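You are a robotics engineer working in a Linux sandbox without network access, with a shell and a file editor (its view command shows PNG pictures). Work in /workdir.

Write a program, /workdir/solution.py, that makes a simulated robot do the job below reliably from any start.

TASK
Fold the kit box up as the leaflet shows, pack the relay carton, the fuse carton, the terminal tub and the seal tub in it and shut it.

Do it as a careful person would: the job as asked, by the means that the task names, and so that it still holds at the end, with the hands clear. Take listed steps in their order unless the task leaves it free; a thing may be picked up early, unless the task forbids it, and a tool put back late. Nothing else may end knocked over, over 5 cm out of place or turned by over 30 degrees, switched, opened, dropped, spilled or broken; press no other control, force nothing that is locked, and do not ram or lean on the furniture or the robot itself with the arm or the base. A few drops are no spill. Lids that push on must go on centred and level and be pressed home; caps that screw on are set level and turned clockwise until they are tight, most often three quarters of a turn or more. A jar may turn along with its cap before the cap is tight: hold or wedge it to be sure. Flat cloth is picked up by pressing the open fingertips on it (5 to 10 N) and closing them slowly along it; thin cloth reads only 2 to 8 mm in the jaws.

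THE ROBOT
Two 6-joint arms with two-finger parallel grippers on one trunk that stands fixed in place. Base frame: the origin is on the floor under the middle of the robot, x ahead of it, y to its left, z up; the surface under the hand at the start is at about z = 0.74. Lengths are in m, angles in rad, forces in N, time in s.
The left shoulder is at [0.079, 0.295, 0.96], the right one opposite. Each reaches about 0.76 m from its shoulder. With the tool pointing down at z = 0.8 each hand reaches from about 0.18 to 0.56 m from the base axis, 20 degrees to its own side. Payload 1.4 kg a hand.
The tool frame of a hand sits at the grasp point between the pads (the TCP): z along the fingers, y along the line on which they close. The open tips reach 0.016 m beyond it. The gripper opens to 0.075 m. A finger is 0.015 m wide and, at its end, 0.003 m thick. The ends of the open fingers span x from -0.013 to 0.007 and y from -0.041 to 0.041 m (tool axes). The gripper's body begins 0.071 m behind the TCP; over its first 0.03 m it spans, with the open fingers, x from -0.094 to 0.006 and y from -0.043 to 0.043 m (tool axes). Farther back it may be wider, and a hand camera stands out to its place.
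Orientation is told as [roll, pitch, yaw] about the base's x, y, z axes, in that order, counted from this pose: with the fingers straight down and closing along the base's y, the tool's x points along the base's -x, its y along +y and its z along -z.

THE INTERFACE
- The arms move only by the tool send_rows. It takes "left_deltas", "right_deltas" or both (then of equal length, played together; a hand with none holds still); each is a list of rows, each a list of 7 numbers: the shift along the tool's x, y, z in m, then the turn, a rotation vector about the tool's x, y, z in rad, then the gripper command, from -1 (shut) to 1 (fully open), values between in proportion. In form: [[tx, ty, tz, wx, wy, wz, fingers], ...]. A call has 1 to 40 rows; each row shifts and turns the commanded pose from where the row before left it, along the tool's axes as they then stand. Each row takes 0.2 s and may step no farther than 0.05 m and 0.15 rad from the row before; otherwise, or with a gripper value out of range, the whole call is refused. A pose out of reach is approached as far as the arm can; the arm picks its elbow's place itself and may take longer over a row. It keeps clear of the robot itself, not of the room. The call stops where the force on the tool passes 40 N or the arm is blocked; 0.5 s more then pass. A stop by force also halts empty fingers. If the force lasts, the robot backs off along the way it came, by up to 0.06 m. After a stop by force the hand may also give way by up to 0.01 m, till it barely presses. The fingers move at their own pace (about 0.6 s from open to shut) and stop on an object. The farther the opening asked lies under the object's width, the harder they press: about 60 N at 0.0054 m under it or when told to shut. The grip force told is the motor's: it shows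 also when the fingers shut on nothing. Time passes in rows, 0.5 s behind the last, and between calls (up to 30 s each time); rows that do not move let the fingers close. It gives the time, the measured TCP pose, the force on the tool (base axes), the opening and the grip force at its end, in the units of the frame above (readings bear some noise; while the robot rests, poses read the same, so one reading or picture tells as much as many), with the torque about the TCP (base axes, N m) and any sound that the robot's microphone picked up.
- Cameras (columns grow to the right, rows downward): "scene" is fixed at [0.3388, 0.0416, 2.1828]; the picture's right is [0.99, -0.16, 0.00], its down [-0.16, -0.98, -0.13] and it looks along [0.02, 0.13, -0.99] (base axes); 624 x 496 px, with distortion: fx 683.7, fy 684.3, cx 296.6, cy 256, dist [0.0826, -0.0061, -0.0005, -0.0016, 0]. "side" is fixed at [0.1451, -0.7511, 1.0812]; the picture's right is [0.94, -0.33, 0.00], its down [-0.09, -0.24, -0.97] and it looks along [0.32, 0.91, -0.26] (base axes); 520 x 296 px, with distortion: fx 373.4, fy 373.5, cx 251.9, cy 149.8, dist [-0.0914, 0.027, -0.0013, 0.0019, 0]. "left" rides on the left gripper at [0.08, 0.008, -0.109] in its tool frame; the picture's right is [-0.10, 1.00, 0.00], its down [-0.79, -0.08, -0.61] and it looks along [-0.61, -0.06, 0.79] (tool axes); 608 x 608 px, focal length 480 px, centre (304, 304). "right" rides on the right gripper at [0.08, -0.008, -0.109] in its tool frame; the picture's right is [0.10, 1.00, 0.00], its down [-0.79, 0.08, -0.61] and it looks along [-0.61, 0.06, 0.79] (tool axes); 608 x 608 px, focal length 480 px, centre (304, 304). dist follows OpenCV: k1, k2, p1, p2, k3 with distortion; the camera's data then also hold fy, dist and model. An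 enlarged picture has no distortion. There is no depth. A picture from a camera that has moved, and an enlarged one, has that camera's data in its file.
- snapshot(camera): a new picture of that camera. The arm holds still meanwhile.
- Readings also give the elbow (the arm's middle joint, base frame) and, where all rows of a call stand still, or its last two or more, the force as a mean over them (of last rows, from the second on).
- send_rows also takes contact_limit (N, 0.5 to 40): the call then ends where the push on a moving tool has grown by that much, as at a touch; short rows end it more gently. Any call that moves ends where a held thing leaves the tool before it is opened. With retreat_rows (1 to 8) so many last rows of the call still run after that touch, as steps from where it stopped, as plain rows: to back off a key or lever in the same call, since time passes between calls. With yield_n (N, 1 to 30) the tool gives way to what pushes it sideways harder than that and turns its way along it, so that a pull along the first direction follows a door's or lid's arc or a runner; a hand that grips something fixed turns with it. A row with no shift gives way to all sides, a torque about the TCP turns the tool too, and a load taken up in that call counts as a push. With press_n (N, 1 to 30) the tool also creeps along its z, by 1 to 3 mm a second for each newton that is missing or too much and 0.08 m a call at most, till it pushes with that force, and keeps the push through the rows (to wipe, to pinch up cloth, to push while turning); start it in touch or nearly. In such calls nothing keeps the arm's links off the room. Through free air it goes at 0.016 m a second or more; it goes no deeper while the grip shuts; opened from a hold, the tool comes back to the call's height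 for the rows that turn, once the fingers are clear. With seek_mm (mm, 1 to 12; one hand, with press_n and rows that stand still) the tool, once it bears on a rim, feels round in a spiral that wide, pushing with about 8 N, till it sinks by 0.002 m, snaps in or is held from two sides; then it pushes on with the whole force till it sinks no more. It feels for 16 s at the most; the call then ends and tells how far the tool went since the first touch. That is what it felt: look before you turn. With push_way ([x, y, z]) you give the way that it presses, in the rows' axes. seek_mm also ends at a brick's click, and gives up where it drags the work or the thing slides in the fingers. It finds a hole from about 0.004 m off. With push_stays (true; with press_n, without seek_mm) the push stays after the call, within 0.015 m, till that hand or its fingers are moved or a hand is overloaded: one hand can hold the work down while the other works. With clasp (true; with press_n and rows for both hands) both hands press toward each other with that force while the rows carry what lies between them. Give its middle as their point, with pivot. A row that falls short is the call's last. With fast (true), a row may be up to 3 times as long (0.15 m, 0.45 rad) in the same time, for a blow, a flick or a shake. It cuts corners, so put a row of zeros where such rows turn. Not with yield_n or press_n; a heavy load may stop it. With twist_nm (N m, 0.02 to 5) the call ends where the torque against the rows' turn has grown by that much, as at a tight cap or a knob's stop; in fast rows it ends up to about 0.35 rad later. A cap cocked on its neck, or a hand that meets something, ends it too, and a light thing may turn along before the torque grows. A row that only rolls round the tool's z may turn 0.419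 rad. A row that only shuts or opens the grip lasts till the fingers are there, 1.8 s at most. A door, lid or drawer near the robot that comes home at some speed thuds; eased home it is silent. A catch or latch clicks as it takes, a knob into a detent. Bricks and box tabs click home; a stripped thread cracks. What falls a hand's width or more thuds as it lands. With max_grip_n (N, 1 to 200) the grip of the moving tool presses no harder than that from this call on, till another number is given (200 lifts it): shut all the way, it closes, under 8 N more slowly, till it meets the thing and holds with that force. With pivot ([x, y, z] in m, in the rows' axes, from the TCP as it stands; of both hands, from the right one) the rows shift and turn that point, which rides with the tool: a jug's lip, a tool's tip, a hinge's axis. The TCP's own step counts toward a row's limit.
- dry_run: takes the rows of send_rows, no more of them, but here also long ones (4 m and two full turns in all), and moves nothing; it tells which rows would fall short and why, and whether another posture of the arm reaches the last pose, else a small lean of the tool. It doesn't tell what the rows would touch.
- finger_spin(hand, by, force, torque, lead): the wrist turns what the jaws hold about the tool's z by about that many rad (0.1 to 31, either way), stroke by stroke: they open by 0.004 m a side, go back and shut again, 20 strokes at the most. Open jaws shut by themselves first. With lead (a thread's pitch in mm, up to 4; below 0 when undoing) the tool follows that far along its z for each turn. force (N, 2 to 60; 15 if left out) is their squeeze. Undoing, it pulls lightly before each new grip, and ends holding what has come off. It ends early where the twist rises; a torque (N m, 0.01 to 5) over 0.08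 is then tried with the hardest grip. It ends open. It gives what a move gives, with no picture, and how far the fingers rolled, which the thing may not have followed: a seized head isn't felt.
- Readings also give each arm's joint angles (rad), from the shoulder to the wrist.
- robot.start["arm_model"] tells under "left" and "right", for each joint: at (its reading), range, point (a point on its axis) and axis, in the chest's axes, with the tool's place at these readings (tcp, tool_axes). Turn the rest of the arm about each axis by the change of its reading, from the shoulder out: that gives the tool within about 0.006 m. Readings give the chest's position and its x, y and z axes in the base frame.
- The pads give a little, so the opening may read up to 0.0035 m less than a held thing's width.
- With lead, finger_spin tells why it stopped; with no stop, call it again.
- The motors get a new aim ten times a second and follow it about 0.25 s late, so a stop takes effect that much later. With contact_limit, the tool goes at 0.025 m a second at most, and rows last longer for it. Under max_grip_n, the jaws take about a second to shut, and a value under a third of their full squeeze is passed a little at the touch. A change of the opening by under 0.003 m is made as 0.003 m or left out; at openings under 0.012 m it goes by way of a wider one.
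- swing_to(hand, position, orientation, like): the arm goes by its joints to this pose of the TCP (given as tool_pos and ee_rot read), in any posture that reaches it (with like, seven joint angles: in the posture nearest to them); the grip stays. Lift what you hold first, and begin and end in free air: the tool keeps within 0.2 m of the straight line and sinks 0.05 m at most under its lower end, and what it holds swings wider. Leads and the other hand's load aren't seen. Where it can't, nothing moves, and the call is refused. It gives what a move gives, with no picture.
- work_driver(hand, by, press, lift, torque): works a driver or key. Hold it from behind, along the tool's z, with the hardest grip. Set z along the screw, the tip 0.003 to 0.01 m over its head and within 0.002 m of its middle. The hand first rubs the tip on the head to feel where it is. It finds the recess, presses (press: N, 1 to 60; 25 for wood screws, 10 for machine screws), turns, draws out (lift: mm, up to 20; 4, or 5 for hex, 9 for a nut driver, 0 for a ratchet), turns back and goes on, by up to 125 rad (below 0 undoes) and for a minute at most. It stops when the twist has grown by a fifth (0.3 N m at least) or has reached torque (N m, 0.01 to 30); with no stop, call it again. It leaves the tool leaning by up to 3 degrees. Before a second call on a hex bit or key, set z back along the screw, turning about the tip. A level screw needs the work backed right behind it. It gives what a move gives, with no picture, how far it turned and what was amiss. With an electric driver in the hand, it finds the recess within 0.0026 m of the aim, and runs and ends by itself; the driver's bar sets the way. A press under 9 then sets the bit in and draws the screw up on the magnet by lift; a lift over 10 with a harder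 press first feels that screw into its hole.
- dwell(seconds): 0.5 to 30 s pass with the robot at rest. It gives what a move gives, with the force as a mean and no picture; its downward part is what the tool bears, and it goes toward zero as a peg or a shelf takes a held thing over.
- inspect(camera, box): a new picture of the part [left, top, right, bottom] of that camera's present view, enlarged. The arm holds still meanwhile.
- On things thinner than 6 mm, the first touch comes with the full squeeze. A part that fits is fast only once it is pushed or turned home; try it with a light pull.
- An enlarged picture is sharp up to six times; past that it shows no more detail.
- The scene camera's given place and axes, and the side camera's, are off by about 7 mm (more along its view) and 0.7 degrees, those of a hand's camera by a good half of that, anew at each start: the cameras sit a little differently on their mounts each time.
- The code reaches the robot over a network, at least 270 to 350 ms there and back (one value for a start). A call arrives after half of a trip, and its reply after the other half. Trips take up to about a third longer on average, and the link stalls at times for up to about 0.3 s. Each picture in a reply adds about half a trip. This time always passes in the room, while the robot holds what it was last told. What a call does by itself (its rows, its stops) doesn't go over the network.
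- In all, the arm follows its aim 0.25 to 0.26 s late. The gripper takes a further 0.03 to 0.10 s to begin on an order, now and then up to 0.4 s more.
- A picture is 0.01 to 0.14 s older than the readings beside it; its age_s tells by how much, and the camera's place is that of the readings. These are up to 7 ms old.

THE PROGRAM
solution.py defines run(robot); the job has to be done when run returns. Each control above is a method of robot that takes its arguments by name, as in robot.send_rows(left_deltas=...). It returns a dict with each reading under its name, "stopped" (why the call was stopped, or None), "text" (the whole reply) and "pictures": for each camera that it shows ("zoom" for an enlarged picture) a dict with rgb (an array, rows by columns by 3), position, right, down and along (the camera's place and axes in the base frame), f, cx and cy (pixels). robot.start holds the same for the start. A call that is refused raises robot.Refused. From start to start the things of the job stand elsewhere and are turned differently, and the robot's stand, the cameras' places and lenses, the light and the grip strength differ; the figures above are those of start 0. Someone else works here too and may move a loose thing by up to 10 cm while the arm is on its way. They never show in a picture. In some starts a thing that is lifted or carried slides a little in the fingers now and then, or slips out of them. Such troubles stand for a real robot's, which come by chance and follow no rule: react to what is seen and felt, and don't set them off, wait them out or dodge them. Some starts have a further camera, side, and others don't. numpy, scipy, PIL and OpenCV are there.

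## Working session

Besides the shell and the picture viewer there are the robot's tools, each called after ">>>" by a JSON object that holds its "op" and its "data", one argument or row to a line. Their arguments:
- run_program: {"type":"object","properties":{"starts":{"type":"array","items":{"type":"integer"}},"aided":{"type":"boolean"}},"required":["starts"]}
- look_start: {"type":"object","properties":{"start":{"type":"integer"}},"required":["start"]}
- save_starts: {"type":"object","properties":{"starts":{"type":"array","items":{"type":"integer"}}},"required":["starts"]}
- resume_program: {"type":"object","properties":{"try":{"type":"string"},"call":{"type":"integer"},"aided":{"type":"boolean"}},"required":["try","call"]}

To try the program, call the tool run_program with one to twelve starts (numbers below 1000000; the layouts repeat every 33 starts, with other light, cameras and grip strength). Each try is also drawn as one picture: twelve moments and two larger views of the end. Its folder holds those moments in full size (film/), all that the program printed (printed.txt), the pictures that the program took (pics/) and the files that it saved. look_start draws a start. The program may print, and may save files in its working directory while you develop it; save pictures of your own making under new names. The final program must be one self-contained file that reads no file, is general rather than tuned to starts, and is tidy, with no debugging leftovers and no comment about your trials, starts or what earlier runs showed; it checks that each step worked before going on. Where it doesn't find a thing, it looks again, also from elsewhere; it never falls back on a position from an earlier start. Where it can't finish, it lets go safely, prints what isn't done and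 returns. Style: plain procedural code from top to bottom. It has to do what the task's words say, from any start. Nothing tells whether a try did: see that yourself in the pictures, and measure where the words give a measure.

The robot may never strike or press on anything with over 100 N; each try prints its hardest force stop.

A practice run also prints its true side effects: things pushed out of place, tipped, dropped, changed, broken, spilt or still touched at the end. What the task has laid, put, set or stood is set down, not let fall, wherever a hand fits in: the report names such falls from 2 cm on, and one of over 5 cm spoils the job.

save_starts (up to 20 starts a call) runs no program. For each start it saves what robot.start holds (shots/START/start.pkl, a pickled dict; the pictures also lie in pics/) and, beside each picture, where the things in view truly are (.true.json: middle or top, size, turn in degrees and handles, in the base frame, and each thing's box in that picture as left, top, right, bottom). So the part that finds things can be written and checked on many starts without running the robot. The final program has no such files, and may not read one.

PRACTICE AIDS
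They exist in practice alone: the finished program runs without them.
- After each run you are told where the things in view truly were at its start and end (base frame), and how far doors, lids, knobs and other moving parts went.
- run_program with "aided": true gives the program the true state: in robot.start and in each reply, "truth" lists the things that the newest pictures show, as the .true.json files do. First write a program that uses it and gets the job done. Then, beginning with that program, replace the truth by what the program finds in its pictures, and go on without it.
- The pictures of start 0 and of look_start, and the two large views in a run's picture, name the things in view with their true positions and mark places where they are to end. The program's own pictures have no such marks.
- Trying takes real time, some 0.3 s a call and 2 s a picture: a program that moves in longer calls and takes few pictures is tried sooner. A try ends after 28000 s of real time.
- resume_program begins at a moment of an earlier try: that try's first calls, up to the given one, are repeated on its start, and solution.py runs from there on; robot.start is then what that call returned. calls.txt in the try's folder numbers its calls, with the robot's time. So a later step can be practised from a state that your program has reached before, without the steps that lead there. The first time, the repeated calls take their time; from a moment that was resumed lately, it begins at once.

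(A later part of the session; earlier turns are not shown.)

```bash
cd /workdir; sed -n 1,470p dev/core.py
```

```text
import collections
import re
import types
import cv2
import numpy as np
from scipy.ndimage import map_coordinates
from scipy.spatial import cKDTree
from scipy.spatial.transform import Rotation

S = types.SimpleNamespace()
HANDS = ('left', 'right')
SIGN = {'left': -1, 'right': 1}
OTHER = {'left': 'right', 'right': 'left'}
UP = np.array([0, 0, 1.0])
TABLE = 0.74
MM = 0.001
DEG = np.pi / 180


class Unfinished(Exception):
    """A step could not be done."""


class Lost(Exception):
    """The box is not where, or not as, it was expected."""


# ---------------------------------------------------------------- poses

def sin(degrees):
    return np.sin(degrees * DEG)


def cos(degrees):
    return np.cos(degrees * DEG)


def rx(a):
    c, s = np.cos(a), np.sin(a)
    return np.array([[1, 0, 0], [0, c, -s], [0, s, c]])


def ry(a):
    c, s = np.cos(a), np.sin(a)
    return np.array([[c, 0, s], [0, 1, 0], [-s, 0, c]])


def rz(a):
    c, s = np.cos(a), np.sin(a)
    return np.array([[c, -s, 0], [s, c, 0], [0, 0, 1]])


def rotmat(v):
    return cv2.Rodrigues(np.array(v, float))[0]


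def rotvec(R):
    return Rotation.from_matrix(R).as_rotvec()


def frame(R=np.eye(3), p=(0, 0, 0)):
    M = np.eye(4)
    M[:3, :3], M[:3, 3] = R, p
    return M


def inv(M):
    return frame(M[:3, :3].T, -M[:3, :3].T @ M[:3, 3])


def apply(M, p):
    return np.asarray(p, float) @ M[:3, :3].T + M[:3, 3]


def shifted(M, d):
    return frame(M[:3, :3], M[:3, 3] + d)


def between(A, B, s):
    turn = rotvec(A[:3, :3].T @ B[:3, :3])
    return frame(A[:3, :3] @ rotmat(s * turn), A[:3, 3] + s * (B[:3, 3] - A[:3, 3]))


def apart(A, B):
    return np.linalg.norm(A[:3, 3] - B[:3, 3]), np.linalg.norm(rotvec(A[:3, :3].T @ B[:3, :3]))


def unit(v):
    return v / np.maximum(np.linalg.norm(v, axis=-1, keepdims=True), 1e-12)


def wrap(a):
    return (a + np.pi) % (2 * np.pi) - np.pi


# ---------------------------------------------------------------- the arms
# Joint angles count from "upper arm upright, forearm level, tool down", alike for both arms.

DOWN = np.diag([-1.0, 1, -1])
SHOULDER = {'left': np.array([0.06, 0.3, 0.96]), 'right': np.array([0.06, -0.3, 0.96])}
Q_LOW = np.array([-2.0, -1.535, -1.535, -3.106, -1.535, -2.059])
Q_HIGH = np.array([2.0, 2.059, 1.483, -0.035, 1.535, 2.059])
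UPPER, FORE = 0.264, np.hypot(0.245, 0.06)
WRIST_TO_TCP = np.array([-0.044, 0, -0.1663])
FRICTION_LAG = np.array([0.004, 0.013, 0.008, 0.005, 0.008, 0.006])
STIFFNESS = np.array([72.0, 75, 70, 8.7, 9, 9])
PLAY = 0.003
TIP = frame(p=(0.001, 0, 0.016))


def links(hand, q):
    """Tool pose, and a point and the axis of each joint."""
    R1 = rz(q[0])
    p2 = SHOULDER[hand] + R1 @ [0.02, 0, 0]
    p3 = p2 + R1 @ ry(q[1]) @ [0, 0, UPPER]
    p4 = p3 + R1 @ ry(q[1] + q[2]) @ [0.245, 0, 0.06]
    R4 = R1 @ ry(q[1] + q[2] + q[3])
    wrist = p4 + R4 @ [0, 0, -0.074]
    R6 = R4 @ rx(-q[4]) @ rz(-q[5])
    points = np.array([SHOULDER[hand], p2, p3, p4, wrist, wrist])
    axes = np.array([R1[:, 2], R1[:, 1], R1[:, 1], R1[:, 1], -R4[:, 0], -R6[:, 2]])
    return frame(R6 @ DOWN, wrist + R6 @ WRIST_TO_TCP), points, axes


def fk(hand, q):
    return links(hand, q)[0]


def ik(hand, M):
    R6 = M[:3, :3] @ DOWN
    w = M[:3, 3] - R6 @ WRIST_TO_TCP - SHOULDER[hand]
    q1 = np.arctan2(w[1], w[0])
    L = rz(-q1) @ R6
    pitch, side, roll = np.arctan2(L[0, 2], L[2, 2]), np.arcsin(np.clip(L[1, 2], -1, 1)), -np.arctan2(L[1, 0], L[1, 1])
    x, z = np.hypot(w[0], w[1]) - 0.02 + 0.074 * np.sin(pitch), w[2] + 0.074 * np.cos(pitch)
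    d = np.hypot(x, z)
    q2 = np.arctan2(x, z) - np.arccos(np.clip((UPPER ** 2 + d * d - FORE ** 2) / (2 * UPPER * d), -1, 1))
    elbow = np.arccos(np.clip((UPPER ** 2 + FORE ** 2 - d * d) / (2 * UPPER * FORE), -1, 1))
    q3 = np.pi - elbow - np.arctan2(0.245, 0.06)
    return np.array([q1, q2, q3, pitch - q2 - q3, side, roll])


def push_torques(hand, q, force):
    """The joint torques with which the fingertips push with this force."""
    M, points, axes = links(hand, q)
    return np.cross(axes, apply(M, TIP[:3, 3]) - points) @ force


def weight_torques(hand, q):
    M, points, axes = links(hand, q)
    centres = np.array([(points[1] + points[2]) / 2, (points[2] + points[3]) / 2, points[3], points[4],
                        apply(M, [-0.044, 0, -0.1])])
    loads = 9.8 * np.array([1.5, 1.0, 0.45, 0.35, 0.8])
    moments = [loads[max(j - 1, 0):] @ (centres[max(j - 1, 0):] - points[j]) for j in range(6)]
    return np.array([m[0] * a[1] - m[1] * a[0] for m, a in zip(moments, axes)])


# ---------------------------------------------------------------- the blank (mm; +y points to the lid)

def mirrored(outline):
    return [(-x, y) for x, y in outline[::-1]]


def both_halves(outline):
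    return outline + mirrored(outline)


CARD = 0.003
SIDE = [(86.5, -63.2), (129.3, -63.2), (129.3, 63.2), (86.5, 63.2)]
FRONT_EAR = [(89.3, -63.2), (89.3, -118), (117.3, -118), (127.2, -98.4), (127.2, -63.2)]
BACK_EAR = [(89.3, 63.2), (127.2, 63.2), (127.2, 93.8), (117.3, 113.4), (89.3, 113.4)]
WING = [(82.2, 116), (88.5, 117.3), (95.5, 121.8), (103, 129.7), (110, 141), (116.6, 154.2), (116.6, 212.5), (82.2, 226)]
SLOT = [(29.2, -61.3), (29.2, -56.8), (65.6, -56.8), (65.6, -61.3)]
PANELS = {  # parent, a point of the crease, its axis, outline
    'base': ('base', (0, 0), (0, 0), both_halves([(86.5, -66.5), (86.5, 66.5)])),
    'rside': ('base', (86.5, 0), (0, -1), SIDE),
    'lside': ('base', (-86.5, 0), (0, 1), mirrored(SIDE)),
    'rfe': ('rside', (0, -63.2), (-1, 0), FRONT_EAR),
    'lfe': ('lside', (0, -63.2), (-1, 0), mirrored(FRONT_EAR)),
    'rbe': ('rside', (0, 63.2), (1, 0), BACK_EAR),
    'lbe': ('lside', (0, 63.2), (1, 0), mirrored(BACK_EAR)),
    'front': ('base', (0, -66.5), (-1, 0), both_halves([(87.6, -109.5), (87.6, -71), (86.3, -66.5)])),
    'top': ('front', (0, -109.5), (-1, 0), both_halves([(83.4, -116.4), (83.4, -109.5)])),
    'inner': ('top', (0, -116.4), (-1, 0), both_halves([(29.9, -156.2), (31.8, -159.2), (62.8, -159.2),
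                                                        (64.9, -156.2), (80.5, -156.2), (83.4, -116.4)])),
    'back': ('base', (0, 66.5), (1, 0), both_halves([(86.2, 66.5), (86.2, 109.8)])),
    'lid': ('back', (0, 109.8), (1, 0), both_halves([(82.2, 109.8), (82.2, 232.7)])),
    'rwing': ('lid', (82.2, 0), (0, -1), WING),
    'lwing': ('lid', (-82.2, 0), (0, 1), mirrored(WING)),
    'flap': ('lid', (0, 232.7), (1, 0), both_halves([(77, 232.7), (65.5, 267.3)])),
}
NAMES = list(PANELS)
PARENT = [NAMES.index(p[0]) for p in PANELS.values()]
CREASE_AT = np.array([(*p[1], 0) for p in PANELS.values()]) * MM
CREASE_AXIS = np.array([(*p[2], 0) for p in PANELS.values()], float)
OUTLINES = [np.array(p[3]) * MM for p in PANELS.values()]
SLOTS = [np.array(SLOT) * MM, np.array(mirrored(SLOT)) * MM]
CARRIED_BY = np.zeros((len(NAMES), len(NAMES)))
for _i in range(1, len(NAMES)):
    CARRIED_BY[_i] = CARRIED_BY[PARENT[_i]]
    CARRIED_BY[_i, _i] = 1


def panel_frames(B, angles):
    """For each panel, the map from the flat blank to the room."""
    F = [B]
    for i in range(1, len(NAMES)):
        R = rotmat(CREASE_AXIS[i] * angles[i - 1])
        F.append(F[PARENT[i]] @ frame(R, CREASE_AT[i] - R @ CREASE_AT[i]))
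    return np.array(F)


def rim_points(step):
    panel, point, normal = [], [], []
    for i, outline in list(enumerate(OUTLINES)) + [(0, slot) for slot in SLOTS]:
        for a, b in zip(outline, np.roll(outline, -1, 0)):
            n = max(1, int(np.linalg.norm(b - a) / step))
            along = unit(b - a)
            for s in (np.arange(n) + 0.5) / n:
                panel.append(i)
                point.append([*(a + s * (b - a)), 0])
                normal.append([along[1], -along[0], 0])
    return np.array(panel), np.array(point), np.array(normal)


RIM_PANEL, RIM_POINT, RIM_NORMAL = rim_points(0.002)


def within(outline, xy):
    a, b = outline[None], np.roll(outline, -1, 0)[None]
    x, y = xy[:, :1], xy[:, 1:2]
    crossing = a[..., 0] + (b[..., 0] - a[..., 0]) * (y - a[..., 1]) / (b[..., 1] - a[..., 1] + 1e-15)
    return (((a[..., 1] > y) != (b[..., 1] > y)) & (x < crossing)).sum(1) % 2 == 1


def first_hit(F, eye, X):
    """Share of the way from the eye to each point at which card is met (inf: none)."""
    best = np.full(len(X), np.inf)
    for i, outline in enumerate(OUTLINES):
        o, d = apply(inv(F[i]), eye), (X - eye) @ F[i, :3, :3]
        low, high = outline.min(0), outline.max(0)
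        for z in (-CARD / 2, 0, CARD / 2):
            s = (z - o[2]) / (d[:, 2] + 1e-12)
            xy = o[:2] + s[:, None] * d[:, :2]
            k = np.nonzero((s > 0) & (s < best) & (xy > low).all(1) & (xy < high).all(1))[0]
            k = k[within(outline, xy[k])]
            if i == 0:
                k = k[~(within(SLOTS[0], xy[k]) | within(SLOTS[1], xy[k]))]
            best[k] = s[k]
    return best


# ---------------------------------------------------------------- what is estimated
# One Gaussian holds the box's pose, its fold angles, the scene camera's error and the arms' errors.

BOX, FOLDS, SCENE = slice(0, 6), slice(6, 20), slice(20, 26)
ARM = {'left': slice(26, 59), 'right': slice(59, 92)}
MOUNT, OFFSET, SAG, SLACK, LENS, WANDER = (slice(0, 6), slice(6, 12), slice(12, 15), slice(15, 21), slice(21, 27),
                                           slice(27, 33))
WANDER_SIGMA = 0.002


def start_estimate():
    mean, sigma = np.zeros(33), np.zeros(33)
    sigma[MOUNT] = [0.02, 0.02, 0.01, 0.01, 0.01, 0.005]
    sigma[OFFSET] = [0.02, 0.02, 0.02, 0.07, 0.04, 0.06]
    mean[SAG], sigma[SAG] = [0, 0.004, 0.008], [0.002, 0.003, 0.006]
    mean[SLACK], sigma[SLACK] = [0.003, 0.001, 0.001, 0.001, 0.002, 0.0015], 0.0012
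    sigma[LENS] = [0.003] * 3 + [0.006] * 3
    sigma[WANDER] = WANDER_SIGMA
    S.x = np.r_[0.4, 0, TABLE + CARD / 2, np.zeros(23), mean, mean]
    S.P = np.diag(np.r_[1, 1, 1e-4, 1e-3, 1e-3, 1, [0.003] * 14, [0.006] * 3 + [0.01] * 3, sigma, sigma] ** 2)


def box_pose(x=None):
    x = S.x if x is None else x
    return frame(rotmat([x[3], x[4], 0]) @ rz(x[5]), x[:3])


def fold(name):
    return S.x[5 + NAMES.index(name)] / DEG


def expect(name, degrees, doubt):
    """Forget what is known of a fold, and expect it about here."""
    i = 5 + NAMES.index(name)
    S.P[i, :] = S.P[:, i] = 0
    S.x[i], S.P[i, i] = degrees * DEG, (doubt * DEG) ** 2


def box_may_have_moved(shift, turn):
    for i, doubt in ((0, shift), (1, shift), (5, turn)):
        S.P[i, i] += doubt ** 2


def joint_errors(e, hand, q, slack):
    sag = np.r_[0, e[SAG], 0, 0] * weight_torques(hand, q)
    return e[OFFSET] + e[WANDER] + sag - e[SLACK] * slack


def mount(e):
    return frame(rotmat(e[MOUNT][3:]), e[MOUNT][:3])


def tool(hand, x=None):
    """Where the tool truly is."""
    e, q = (S.x if x is None else x)[ARM[hand]], S.q[hand]
    return mount(e) @ fk(hand, q + joint_errors(e, hand, q, S.slack[hand]))


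def tip(hand):
    """The tool's frame, moved to the middle between the fingertips."""
    return tool(hand) @ TIP


def joints_for(hand, M, slack=np.zeros(6)):
    """The joint readings that truly put the fingertips at M."""
    e = S.x[ARM[hand]]
    true = ik(hand, inv(mount(e)) @ M @ inv(TIP))
    return true - joint_errors(e, hand, true - e[OFFSET], slack)


def camera_pose(camera, picture, x):
    u, _, v = np.linalg.svd(np.stack([picture['right'], picture['down'], picture['along']], 1))
    told = frame(u @ v, picture['position'])
    if camera == 'scene':
        return told @ frame(rotmat(x[SCENE][3:]), x[SCENE][:3])
    lens = x[ARM[camera]][LENS]
    return tool(camera, x) @ CAMERA_ON_TOOL[camera] @ frame(rotmat(lens[3:]), lens[:3])


def camera_on_tool(side):
    along = unit(np.array([-0.6092, -0.0596 * side, 0.7908]))
    right = unit(np.cross([0, 0, 1], along)) * -1
    return frame(np.stack([right, np.cross(along, right), along], 1), [0.0801, 0.0078 * side, -0.1092])


CAMERA_ON_TOOL = {'left': camera_on_tool(1), 'right': camera_on_tool(-1)}


def camera_jacobian(camera, picture, x):
    C, J = camera_pose(camera, picture, x), np.zeros((6, len(x)))
    block = SCENE if camera == 'scene' else ARM[camera]
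    for i in range(block.start, block.stop):
        moved = x.copy()
        moved[i] += 1e-5
        D = camera_pose(camera, picture, moved)
        W = D[:3, :3] @ C[:3, :3].T
        J[:, i] = np.r_[D[:3, 3] - C[:3, 3], W[2, 1], W[0, 2], W[1, 0]] / 1e-5
    return J


def project(picture, C, X):
    c = (X - C[:3, 3]) @ C[:3, :3]
    z = np.maximum(c[..., 2], 1e-3)
    x, y = c[..., 0] / z, c[..., 1] / z
    if 'dist' in picture:
        k1, k2, p1, p2, k3 = picture['dist']
        r = np.minimum(x * x + y * y, 1.5)
        g = 1 + r * (k1 + r * (k2 + r * k3))
        x, y = x * g + 2 * p1 * x * y + p2 * (r + 2 * x * x), y * g + p1 * (r + 2 * y * y) + 2 * p2 * x * y
    return np.stack([picture['cx'] + picture['f'] * x, picture['cy'] + picture.get('fy', picture['f']) * y], -1) - 0.5


def fuse(H, residual):
    """Kalman update with residuals that are scaled to unit noise."""
    gain = S.P @ H.T @ np.linalg.inv(H @ S.P @ H.T + np.eye(len(H)))
    S.x = S.x + gain @ residual
    S.P = S.P - gain @ H @ S.P
    S.P = (S.P + S.P.T) / 2


# ---------------------------------------------------------------- pictures

def hues(camera, picture):
    """Smoothed picture, its log red/green and blue/green with the colour cast taken out, and its brightness."""
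    image = cv2.GaussianBlur(picture['rgb'].astype(np.float32), (0, 0), 0.8)
    red, blue = (np.log((image[..., k] + 4) / (image[..., 1] + 4)) for k in (0, 2))
    bench = (red < -0.13) & (red > -0.42) & (abs(blue + 0.17) < 0.2) & (image[..., 1] > 55)
    if bench.mean() > 0.08:
        S.cast[camera] = np.median(red[bench]) + 0.25, np.median(blue[bench]) + 0.18, np.median(image[..., 1][bench])
    cast = S.cast.get(camera, (0, 0, 100))
    return image, red - cast[0], blue - cast[1], image[..., 1] / cast[2]


def gripper_parts(width):
    """The gripper as convex lumps of points in the tool's frame."""
    def lump(xs, ys, zs):
        return np.array([(x, y, z) for x in xs for y in ys for z in zs], float)
    parts = [lump((-101, 7), (-44, 44), (-66, -92)), lump((-76, -12), (-32, 32), (-92, -200)),
             lump((-15, 100), (-22, 22), (-112, -140))]
    cuts = [(16, -5, 2.2), (-12, -30, 7), (-30, -46, 13), (-44, -62, 19), (-57, -96, 27), (-68, -98, 33)]
    for side in (-1, 1):
        inner = side * width / MM / 2
        for pair in zip(cuts, cuts[1:]):
            parts.append(np.vstack([lump((x, 7), (inner, inner + side * thick), (z,)) for z, x, thick in pair]))
    return [part * MM for part in parts]


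def hands_mask(camera, picture, C):
    mask = np.zeros(picture['rgb'].shape[:2], np.uint8)
    for hand in HANDS:
        parts = gripper_parts(S.now[hand + '_gripper_width'])
        for part in parts[:1] + parts[3:] if hand == camera else parts:
            X = apply(tool(hand), part)
            depth = (X - C[:3, 3]) @ C[:3, 2]
            if depth.min() > 0.01:
                hull = cv2.convexHull(project(picture, C, X).round().astype(np.int32))
                cv2.fillConvexPoly(mask, hull, 1)
                cv2.polylines(mask, [hull], True, 1, int(2 + 0.004 * picture['f'] / depth.mean()))
    return mask > 0


def sample(image, points):
    return map_coordinates(image, [points[..., 1], points[..., 0]], order=1, mode='nearest')


def card_mask(red, blue, light):
    return (red > 0.06) & (red < 0.5) & (blue < -0.15) & (blue > -0.75) & (light > 0.25)


def bench_mask(red, blue, light):
    return (abs(red + 0.25) < 0.14) & (abs(blue + 0.18) < 0.16) & (light > 0.5)


def card_edges(camera, picture, C):
    """Points, to a fraction of a pixel, where card meets bench, and the normals that point off the card."""
    image, red, blue, light = hues(camera, picture)
    card = card_mask(red, blue, light)
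    warm = (cv2.GaussianBlur(red, (0, 0), 0.7) > 0).astype(np.uint8)
    ys, xs = np.nonzero(warm - cv2.erode(warm, np.array([[0, 1, 0], [1, 1, 1], [0, 1, 0]], np.uint8)))
    smooth = cv2.GaussianBlur(np.clip(red, -0.25, 0.25), (0, 0), 1.3)
    n = -unit(np.stack([cv2.Sobel(smooth, -1, 1, 0)[ys, xs], cv2.Sobel(smooth, -1, 0, 1)[ys, xs]], 1))
    u = np.stack([xs, ys], 1) + 0.5 * n
    dull = (red < -0.08) & (np.hypot(red + 0.25, blue + 0.18) < 0.3)
    keep = ((sample(card * 1.0, u - 3 * n) > 0.5) & (sample(dull * 1.0, u + 3 * n) > 0.5) & (sample(dull * 1.0, u + 6 * n) > 0.5)
            & ~hands_mask(camera, picture, C)[ys, xs] & (u > 4).all(1) & (u < np.array(red.shape[::-1]) - 5).all(1))
    u, n = u[keep][::2], n[keep][::2]
    steps = np.arange(-3, 3.1, 0.5)
    profile = sample(image[..., 0] - image[..., 1] * np.exp(S.cast.get(camera, (0,))[0] - 0.25),
                     u[:, None] + steps[None, :, None] * n[:, None])
    share = ((profile - profile[:, -1:]) / np.maximum(profile[:, :1] - profile[:, -1:], 1)).clip(0, 1)
    return u + (0.5 * share.sum(1) - 3.25)[:, None] * n, n


def outline_in_view(picture, C, F):
    """The box's silhouette: points in the room, their panels, their pixels and their normals in the picture."""
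    eye, R = C[:3, 3], F[RIM_PANEL, :3, :3]
    X = np.einsum('nij,nj->ni', R, RIM_POINT) + F[RIM_PANEL, :3, 3]
    N, Z = np.einsum('nij,nj->ni', R, RIM_NORMAL), R[:, :, 2]
    view = eye - X
    X = X - Z * (CARD / 2 * np.sign((view * Z).sum(1) * (view * N).sum(1)))[:, None]
    along = np.cross(Z, N)
    out = unit(np.cross(along, view))
    out *= np.sign((out * N).sum(1))[:, None]
    u = project(picture, C, X)
    size = np.array(picture['rgb'].shape[1::-1])
    k = np.nonzero((u > -80).all(1) & (u < size + 80).all(1) & (-view @ C[:3, 2] > 0.03))[0]
    k = k[np.isinf(first_hit(F, eye, X[k] + 0.0005 * out[k]))]
    n = unit(project(picture, C, X[k] + MM * along[k]) - u[k])[:, ::-1] * [1, -1]
    n *= np.sign(((project(picture, C, X[k] + MM * out[k]) - u[k]) * n).sum(1))[:, None]
    return X[k], RIM_PANEL[k], u[k], n


def edge_rows(picture, C, F, X, panel, n, J_camera):
    """How far each edge point moves along its normal with each estimated figure."""
    g = np.stack([((project(picture, C, X + 1e-5 * e) - project(picture, C, X)) * n).sum(1) / 1e-5 for e in np.eye(3)], 1)
    H = -np.c_[g, np.cross(X - C[:3, 3], g)] @ J_camera
    H[:, BOX] = np.c_[g, np.cross(X - F[0, :3, 3], g)]
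    for i in range(1, len(NAMES)):
```

```bash
cd /workdir; sed -n 470,910p dev/core.py
```

```text
    for i in range(1, len(NAMES)):
        arm = X - apply(F[i], CREASE_AT[i])
        H[:, 5 + i] = CARRIED_BY[panel, i] * (np.cross(arm, g) @ (F[i, :3, :3] @ CREASE_AXIS[i]))
    return H


def match_view(camera, picture, edges, x, reaches):
    """Pull the estimate onto the edges of one picture. Gives it, its covariance and the share of edges explained."""
    points, normals = edges
    prior = np.linalg.inv(S.P + 1e-14 * np.eye(len(x)))
    J_camera = camera_jacobian(camera, picture, x)
    info, good = prior, np.zeros(len(points))
    for reach in reaches:
        C, F = camera_pose(camera, picture, x), panel_frames(box_pose(x), x[FOLDS])
        X, panel, u, n = outline_in_view(picture, C, F)
        if len(X) < 5 or len(points) < 5:
            return x, S.P, 0.0
        pixel = picture['f'] * MM / ((X - C[:3, 3]) @ C[:3, 2])
        bend = 2 * max(reach, 3) * np.median(pixel)
        far, k = cKDTree(np.c_[u, bend * n]).query(np.c_[points, bend * normals])
        miss = ((points - u[k]) * n[k]).sum(1)
        scale = np.maximum(reach * pixel[k], 1.0)
        near = far < 2.5 * scale + 1.5 * pixel[k] + 0.2 * bend
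        H = edge_rows(picture, C, F, X, panel, n, J_camera)[k]
        noise = (0.4 ** 2 + (0.25 * pixel[k]) ** 2 + (0.15 * scale) ** 2) * (4 + 4 * pixel[k])
        step = np.zeros(len(x))
        for _ in range(3):
            good = near / (1 + ((miss - H @ step) / scale) ** 2) ** 2
            info = prior + (H.T * (good / noise)) @ H
            step = np.linalg.solve(info, (H.T * (good / noise)) @ miss + prior @ (S.x - x))
        x = x + step
    P = np.linalg.inv(info)
    return x, (P + P.T) / 2, good.mean()


def absorb(camera, picture, wary=1):
    """Update the estimate from a picture's edges; the less sure it is, the farther and the more often they are sought."""
    C, F = camera_pose(camera, picture, S.x), panel_frames(box_pose(), S.x[FOLDS])
    edges = card_edges(camera, picture, C)
    X, panel, _, n = outline_in_view(picture, C, F)
    if len(X) < 20 or len(edges[0]) < 40:
        return False
    H = edge_rows(picture, C, F, X, panel, n, camera_jacobian(camera, picture, S.x))
    doubts = np.sqrt(((H @ S.P) * H).sum(1)) * ((X - C[:3, 3]) @ C[:3, 2]) / picture['f'] / MM
    reach = np.clip(2.5 * np.percentile(doubts, 70), 5, 20) * wary
    reaches = list(np.geomspace(reach, 1.0, int(3.5 * np.log(reach)))) + [0.8, 0.8]
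    best = match_view(camera, picture, edges, S.x, reaches)
    for _ in range(int(reach / 3)):
        if best[2] < 0.72:
            guess = S.rng.multivariate_normal(S.x, S.P, check_valid='ignore')
            best = max(best, match_view(camera, picture, edges, guess, reaches), key=lambda match: match[2])
    S.last_fit = best[2], len(edges[0]), reach  #dev
    if best[2] > 0.4:
        S.x, S.P = best[:2]
    return best[2] > 0.4


def take(camera):
    reply = S.robot.snapshot(camera=camera)
    note(reply)
    return reply['pictures'][camera]


def take_close(centre, radius):
    """An enlarged picture from the scene camera of the place about a point."""
    whole = S.scene
    C = camera_pose('scene', whole, S.x)
    u = project(whole, C, np.asarray(centre, float))
    half = radius * whole['f'] / np.linalg.norm(centre - C[:3, 3])
    size = np.array(whole['rgb'].shape[1::-1])
    half = np.minimum(half * size / size.min(), size / 2)
    u = np.clip(u, half, size - half)
    reply = S.robot.inspect(camera='scene', box=[int(v) for v in np.r_[u - half, u + half]])
    note(reply)
    return reply['pictures']['zoom']


CELL = 0.003
PLAN = np.stack([*np.meshgrid(np.arange(-80, 360) * CELL, np.arange(-220, 220) * CELL), np.full((440, 440), TABLE)], -1)


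def plan_view(camera, picture, image):
    """An image that goes with a picture, laid out on the bench's plan: rows run along y and columns along x."""
    u = project(picture, camera_pose(camera, picture, S.x), PLAN).clip(-9, 9999).astype(np.float32)
    return cv2.remap(image.astype(np.float32), u, None, cv2.INTER_LINEAR)


def free_spots(camera, picture):
    """Points of the bench about which the picture shows it bare."""
    bench = (plan_view(camera, picture, bench_mask(*hues(camera, picture)[1:])) > 0.5).astype(np.uint8)
    room = cv2.distanceTransform(cv2.medianBlur(bench, 3), cv2.DIST_L2, 5) * CELL
    return PLAN[::6, ::6][room[::6, ::6] > 0.036]


def survey(picture):
    """Find the bench's front edge and the foot of the leaflet's stand."""
    _, red, blue, light = hues('scene', picture)
    X = PLAN

    def plan(mask):
        return (plan_view('scene', picture, mask) > 0.5).astype(np.uint8)
    share = plan(bench_mask(red, blue, light) & (light > 0.65))[20:-20].mean(0)
    rise = np.convolve(np.minimum(share, 0.6 * share.max()), [1] * 13 + [-1] * 13, 'same') * (abs(X[0, :, 0] - 0.23) < 0.22)
    S.edge = X[0, rise.argmax(), 0] - CELL / 2
    pale = plan((abs(red - 0.05) < 0.14) & (blue > -0.25) & (light > 1.0)) * ((X[..., 0] > 0.38) & (abs(X[..., 1]) < 0.45))
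    pale = cv2.morphologyEx(cv2.morphologyEx(pale, cv2.MORPH_CLOSE, np.ones((3, 3))), cv2.MORPH_OPEN, np.ones((3, 3)))
    count, labels, stats, _ = cv2.connectedComponentsWithStats(pale)
    if count > 1 and stats[1:, cv2.CC_STAT_AREA].max() > 700:
        board = X[labels == 1 + stats[1:, cv2.CC_STAT_AREA].argmax()]
        turns = np.arange(-40, 41) * DEG
        depths = [board @ rz(turn)[:, 0] for turn in turns]
        R = rz(turns[np.argmax([(depth < depth.min() + 0.012).sum() for depth in depths])])
        behind, along = (board @ R)[:, :2].T
        S.stand = frame(R, R @ [behind.min(), along[behind < behind.min() + 0.035].min(), TABLE])


def stand_gaps(points):
    """How far points are from the leaflet's stand, whose board leans back from its foot."""
    behind, along, up = apply(inv(S.stand), points).T
    return np.hypot(np.maximum(-along, 0), np.maximum(0.45 * up - 0.89 * behind, 0))


def evidence(camera, picture):
    """Lines of sight past the box: the eye, their ends, whether they show card or bench, and the area (mm2) of each."""
    C = camera_pose(camera, picture, S.x)
    _, red, blue, light = hues(camera, picture)
    pixel = picture['f'] * MM / np.linalg.norm(S.x[:3] - C[:3, 3])
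    stride, free = int(3 * pixel) + 1, ~hands_mask(camera, picture, C)
    card, bench = (cv2.erode((mask & free).astype(np.uint8), np.ones((int(5 * pixel) | 1,) * 2))[::stride, ::stride] > 0
                   for mask in (card_mask(red - 0.06, blue + 0.1, light), bench_mask(red, blue, light)))
    v, u = np.nonzero(card | bench)
    rays = np.c_[(np.c_[u, v] * stride + 0.5 - [picture['cx'], picture['cy']]) / picture['f'], np.ones(len(u))] @ C[:3, :3].T
    ends = C[:3, 3] + rays * (TABLE - C[2, 3]) / np.minimum(rays[:, 2:], -0.01)
    near = (np.linalg.norm(ends - S.x[:3], axis=1) < 0.45) & (stand_gaps(ends) > 0.01) & (ends[:, 0] > S.edge - 0.1)
    return C[:3, 3], ends[near], card[v, u][near], (stride / pixel) ** 2


def contradiction(x, eye, ends, card, area):
    """The area (mm2) that shows card where an estimate has bench, or bench where it has card."""
    F, aside = panel_frames(box_pose(x), x[FOLDS]), rz(x[5]) @ [0.0012, 0.0012, 0]
    one, other = (np.isfinite(first_hit(F, eye, ends + d)) != card for d in (aside, -aside))
    return area * (one & other).sum()


def guess_folds(names, sights):
    """Try each of these folds at all angles, and expect it where the picture contradicts it least."""
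    for name in names * min(len(names), 2):
        costs = {}
        for degrees in (fold(name), *range(0, 121, 8)):
            x = S.x.copy()
            x[5 + NAMES.index(name)] = degrees * DEG
            costs[degrees] = contradiction(x, *sights) + 2 * abs(degrees - fold(name))
        expect(name, min(costs, key=costs.get), 6)


def look(camera, *doubtful):
    """Update the estimate from a new picture, if it can be made to agree with that. Gives whether it can."""
    picture = take_close(apply(box_pose(), [0, 0.05, 0]), 0.24) if camera == 'scene' else take(camera)
    x, P = S.x.copy(), S.P.copy()
    for wary in (1, 2):
        if absorb(camera, picture, wary) and contradiction(S.x, *evidence(camera, picture)) < 150 * wary:
            return True
        S.x, S.P = x.copy(), P.copy()
        if wary == 1:
            guess_folds(doubtful, evidence(camera, picture))
            S.P[FOLDS, FOLDS] += np.diag(np.where(abs(S.x[FOLDS]) > 5 * DEG, 3 * DEG, 0) ** 2)
            box_may_have_moved(0.005, 0.04)
            if camera in ARM:
                S.P[ARM[camera], ARM[camera]][WANDER, WANDER] += np.eye(6) * 0.006 ** 2
    return False


def look_before(hand):
    """Look at the box with a hand's camera before that hand touches it."""
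    if not look(hand):
        raise Lost()


def search_box(turn):
    """Search the whole bench for the box as it is folded, turned by up to so many degrees from where it was."""
    half, picture = 95, take('scene')
    _, red, blue, light = hues('scene', picture)
    votes = plan_view('scene', picture, card_mask(red, blue, light) * 1.0 - ((red < -0.12) & (light > 0.4)))
    votes[stand_gaps(PLAN.reshape(-1, 3)).reshape(votes.shape) == 0] = 0
    eye, best = np.array(picture['position']), (-np.inf,)
    for yaw in S.x[5] + np.arange(-turn, turn, 3) * DEG:
        shape = np.zeros((2 * half + 1,) * 2, np.float32)
        for F, outline in zip(panel_frames(frame(rz(yaw), S.x[:3]), S.x[FOLDS]), OUTLINES):
            points = apply(F, np.c_[outline, np.zeros(len(outline))]) - eye
            shadow = eye + points * (TABLE - eye[2]) / points[:, 2:] - S.x[:3]
            cv2.fillPoly(shape, [(shadow[:, :2] / CELL + half).round().astype(np.int32)], 1)
        shape = 2 * shape - cv2.dilate(shape, np.ones((11, 11)))
        _, score, _, where = cv2.minMaxLoc(cv2.matchTemplate(votes, shape / abs(shape).sum(), cv2.TM_CCORR))
        best = max(best, (score, *PLAN[where[1] + half, where[0] + half, :2], wrap(yaw)))
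    for i, value, doubt in zip((0, 1, 5), best[1:], (0.02, 0.02, 0.1)):
        S.P[i, :] = S.P[:, i] = 0
        S.x[i], S.P[i, i] = value, doubt ** 2


def absorb_fingertips(hand, picture):
    """Tie the hand camera to the open fingertips that it sees."""
    image = cv2.GaussianBlur(picture['rgb'].astype(np.float32).max(2), (0, 0), 0.8)
    rows, residual = [], []
    for side in (-1, 1):
        corner = np.array([0.0063, side * (S.now[hand + '_gripper_width'] / 2 + 0.0011), 0.0154])

        def pixel(lens):
            return project(picture, CAMERA_ON_TOOL[hand] @ frame(rotmat(lens[3:]), lens[:3]), corner)
        lens = S.x[ARM[hand]][LENS]
        left, top = (pixel(np.zeros(6)) - [60, 55]).astype(int)
        window = image[top:top + 130, left:left + 120]
        level = (np.percentile(window, 8) + np.percentile(window, 70)) / 2
        dark = cv2.morphologyEx((window < level).astype(np.uint8), cv2.MORPH_OPEN, np.ones((3, 3)))
        _, labels, stats, _ = cv2.connectedComponentsWithStats(dark)
        ys, xs = np.nonzero(labels == 1 + stats[1:, cv2.CC_STAT_AREA].argmax())
        if not 5 < ys.min() < 110 or not 15 < (ys == ys.min() + 20).sum() < 40:
            return False
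        seen = np.array([left + xs[ys < ys.min() + 4].mean(), top + ys.min()])
        H = np.zeros((2, len(S.x)))
        H[:, ARM[hand]][:, LENS] = np.stack([(pixel(lens + 1e-5 * e) - pixel(lens)) / 1e-5 for e in np.eye(6)], 1)
        rows.append(H / 0.6)
        residual.append((seen - pixel(lens)) / 0.6)
    H, residual = np.vstack(rows), np.concatenate(residual)
    if residual @ np.linalg.solve(H @ S.P @ H.T + np.eye(4), residual) > 25:
        return False
    fuse(H, residual)
    return True


# ---------------------------------------------------------------- moving

def told_pose(reply, hand):
    return frame(Rotation.from_euler('xyz', reply[hand + '_ee_rot']).as_matrix() @ DOWN, reply[hand + '_tool_pos'])


def note(reply):
    """Take over the readings of a reply."""
    if 'left_tool_pos' not in reply:
        return
    S.now = reply
    S.heard += reply.get('heard') or ''
    for hand in HANDS:
        q = ik(hand, told_pose(reply, hand))
        moved = q - S.q[hand]
        S.q[hand] = q
        S.slack[hand] = np.clip(S.slack[hand] + moved / PLAY, -1, 1)
        keep = np.exp(-abs(moved).sum() / 0.5)
        i = np.arange(len(S.x))[ARM[hand]][WANDER]
        S.x[i] *= keep
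        S.P[i, :] *= keep
        S.P[:, i] *= keep
        S.P[i, i] += (1 - keep ** 2) * WANDER_SIGMA ** 2


def begin(robot):
    S.robot, S.now, S.scene = robot, robot.start, robot.start['pictures']['scene']
    S.rng, S.cast, S.heard = np.random.default_rng(0), {}, ''
    S.items, S.stand, S.edge = {}, frame(p=(9, 0, TABLE)), 0
    S.calibrated = {hand: False for hand in HANDS}
    S.aim = {hand: told_pose(robot.start, hand) for hand in HANDS}
    S.q = {hand: ik(hand, S.aim[hand]) for hand in HANDS}
    S.slack = {hand: np.zeros(6) for hand in HANDS}
    S.goal, S.width = {}, {hand: 75 for hand in HANDS}
    start_estimate()


def play(aims, rest=0, **options):
    """Send each hand through its list of (commanded tool pose, opening). Gives why it was stopped, if it was."""
    tracks = {hand: [] for hand in aims}
    count = max(len(steps) for steps in aims.values())
    steps = {hand: [(S.aim[hand], 0)] + aims[hand] + aims[hand][-1:] * (count - len(aims[hand])) for hand in aims}
    for k in range(count):
        gaps = [apart(steps[hand][k][0], steps[hand][k + 1][0]) for hand in aims]
        n = int(max(max(d / 0.048, a / 0.14) for d, a in gaps)) + 1
        for hand in aims:
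            (A, _), (B, width) = steps[hand][k:k + 2]
            tracks[hand] += [(between(A, B, (i + 1) / n), width) for i in range(n)]
    tracks = {hand: track + track[-1:] * rest for hand, track in tracks.items()}
    for first in range(0, len(next(iter(tracks.values()))), 40):
        rows = {}
        for hand, track in tracks.items():
            rows[hand + '_deltas'] = []
            for M, width in track[first:first + 40]:
                D = inv(S.aim[hand]) @ M
                rows[hand + '_deltas'].append([float(v) for v in (*D[:3, 3], *rotvec(D[:3, :3]), width / 37.5 - 1)])
                S.aim[hand], S.width[hand] = M, width
        reply = S.robot.send_rows(**rows, **options)
        note(reply)
        for hand, track in tracks.items():
            lag = ik(hand, S.aim[hand]) - S.q[hand]
            way = np.array([ik(hand, M) for M, _ in track[first:first + 40]])
            S.slack[hand] = np.where(np.ptp(way, axis=0) > 0.03, np.clip(lag / FRICTION_LAG * 2, -1, 1), S.slack[hand])
        stopped = reply['stopped'] or ''
        left_over = {hand: [(S.aim[hand], S.width[hand])] for hand in HANDS}
        for hand in HANDS:
            if stopped or hand + ' hand out of reach' in reply['text']:
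                S.aim[hand] = told_pose(reply, hand)
        if 'left the tool' in stopped:
            row = first + int(re.search(r'row (\d+)', stopped).group(1))
            left_over.update({hand: track[row - 1:] for hand, track in tracks.items()})
            return play(left_over, **options)
        if stopped or 'out of reach' in reply['text']:
            return stopped or 'out of reach'
    return None


Step = collections.namedtuple('Step', 'pose width force', defaults=[np.zeros(3)])


def present(hand):
    return S.goal.get(hand, Step(tip(hand), S.width[hand]))


def follow(paths, speed=0.15, turn=0.6, rest=1, **options):
    """Lead the fingertips along straight lines through the given steps, making up for the joints' friction and give."""
    count = max(len(path) for path in paths.values())
    corners = {hand: [present(hand)] + path + path[-1:] * (count - len(path)) for hand, path in paths.items()}
    dense = {hand: [] for hand in paths}
    for k in range(count):
        seconds = 0
        for A, B in (c[k:k + 2] for c in corners.values()):
            far, angle = apart(A.pose, B.pose)
            seconds = max(seconds, far / speed, angle / turn, np.linalg.norm(B.force - A.force) / 20,
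                          abs(B.width - A.width) / 100)
        n = int(seconds / 0.2) + 1
        for hand, c in corners.items():
            A, B = c[k:k + 2]
            dense[hand] += [Step(between(A.pose, B.pose, s), A.width + s * (B.width - A.width), A.force + s * (B.force - A.force))
                            for s in np.arange(1, n + 1) / n]
    aims = {}
    for hand, path in dense.items():
        before, lead, aims[hand] = joints_for(hand, corners[hand][0].pose), S.slack[hand].copy(), []
        for step in path:
            q = joints_for(hand, step.pose)
            lead = np.clip(lead + (q - before) / 0.002, -1, 1)
            give = push_torques(hand, q, step.force) / STIFFNESS
            aims[hand].append((fk(hand, q + give + lead * (FRICTION_LAG + S.x[ARM[hand]][SLACK])), np.clip(step.width, 0, 75)))
            before = q
        S.goal[hand] = path[-1]
    stopped = play(aims, rest, **options)
    if stopped:
        for hand in paths:
            del S.goal[hand]
    return stopped


def settle(hands, tolerance=0.0008, rounds=5):
    """Nudge the joints until the fingertips rest at their goals. Gives the largest distance left."""
    for k in range(rounds + 1):
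        misses = {hand: apart(tip(hand), present(hand).pose)[0] for hand in hands}
        aims = {}
        for hand in hands:
            if misses[hand] > tolerance:
                need = joints_for(hand, present(hand).pose, S.slack[hand]) - S.q[hand]
                lag = ik(hand, S.aim[hand]) - S.q[hand]
                way = np.sign(need)
                unstick = np.clip(0.8 * FRICTION_LAG - way * lag, 0, 1.6 * FRICTION_LAG) + (1 - way * S.slack[hand]) * S.x[ARM[hand]][SLACK]
                aims[hand] = [(fk(hand, S.q[hand] + lag + need + way * unstick * (abs(need) > 0.0015)), S.width[hand])]
        if not aims or k == rounds:
            return max(misses.values())
        play(aims, 1)


def set_grip(hand, width, **options):
    S.goal[hand] = present(hand)._replace(width=width)
    return play({hand: [(S.aim[hand], width)]}, **options)


def attitude(camera, lean_to=0.0, lean=0.0):
    """Fingers down with the hand camera towards one bearing, then the hand leant towards another (degrees)."""
    axis = np.array([-np.sin(lean_to * DEG), np.cos(lean_to * DEG), 0])
    return rotmat(axis * lean * DEG) @ rz((camera - 180) * DEG) @ DOWN


def place_of(x, y, yaw):
    return frame(rz(yaw * DEG), [x, y, TABLE])


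def box_place():
    return place_of(S.x[0], S.x[1], S.x[5] / DEG)


def at(x, y, z, R):
    """A fingertip pose over the box: mm in the box's axes, z above the bench."""
    return box_place() @ frame(R, np.array([x, y, z]) * MM)


def hand_points(M, width):
    """Points spread over the gripper with its fingertips at M."""
    shares = np.array([0, 0.25, 0.5])[:, None, None, None]
    lumps = [(part[None] + shares * (part[:, None] - part[None])).reshape(-1, 3) for part in gripper_parts(width * MM)]
    return apply(M @ inv(TIP), np.vstack(lumps))


def room_gap(points):
    """How far these points stay from the leaflet's stand and from the robot's body."""
    body = np.hypot(np.maximum(points[:, 0] - 0.16, 0), np.maximum(points[:, 2] - 0.87, 0))
    return min(stand_gaps(points).min(), body.min())


def joint_room(hand, M):
    """How far (rad) the arm is from its nearest limit with the fingertips at M."""
    q = joints_for(hand, M)
    return min((q - Q_LOW).min(), (Q_HIGH - q).min(), q[2] + 1.05)


def travel(hand, *goals, speed=0.18):
    """Go along straight lines, turning the hand the way round that the wrist allows."""
    path, before = [], present(hand)
    for goal in goals:
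        A, B = joints_for(hand, before.pose), joints_for(hand, goal.pose)
        for s in (1 / 3, 2 / 3) if abs(A - B).max() > 1 else ():
            halfway = frame(fk(hand, A + s * (B - A))[:3, :3], between(before.pose, goal.pose, s)[:3, 3])
            path.append(Step(halfway, before.width + s * (goal.width - before.width)))
        path.append(goal)
        before = goal
    follow({hand: path}, speed, 0.7)


def withdraw(*hands):
    """Take hands back to the robot, out of the way and out of the view from above."""
    for hand in hands:
        goal = frame(attitude(-SIGN[hand] * 110), [0.2, -SIGN[hand] * 0.31, TABLE + 0.18])
        M, width, _ = present(hand)
        raised = shifted(M, UP * max(TABLE + 0.1 - M[2, 3], 0))
        while joint_room(hand, raised) < 0 and apart(raised, M)[0] < 0.12:
            raised = shifted(raised, 0.01 * unit(SHOULDER[hand] - raised[:3, 3]))
        if apart(M, goal)[0] > 0.01:
            travel(hand, Step(raised, width), Step(goal, 75), speed=0.22)


def look_out(hand, point):
    """A picture of the bench about a point from a hand's camera."""
    out = (point - SHOULDER[hand]) * [1, 1, 0]
    place = SHOULDER[hand] + unit(out) * np.clip(np.linalg.norm(out) - 0.06, 0.24, 0.4)
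    M = frame(attitude(np.arctan2(-out[1], -out[0]) / DEG), [place[0], place[1], TABLE + 0.17])
    while stand_gaps(hand_points(M, 75)).min() < 0.04:
        M = shifted(M, -0.01 * unit(out))
    travel(hand, Step(M, 75), speed=0.22)
    return take(hand)
```

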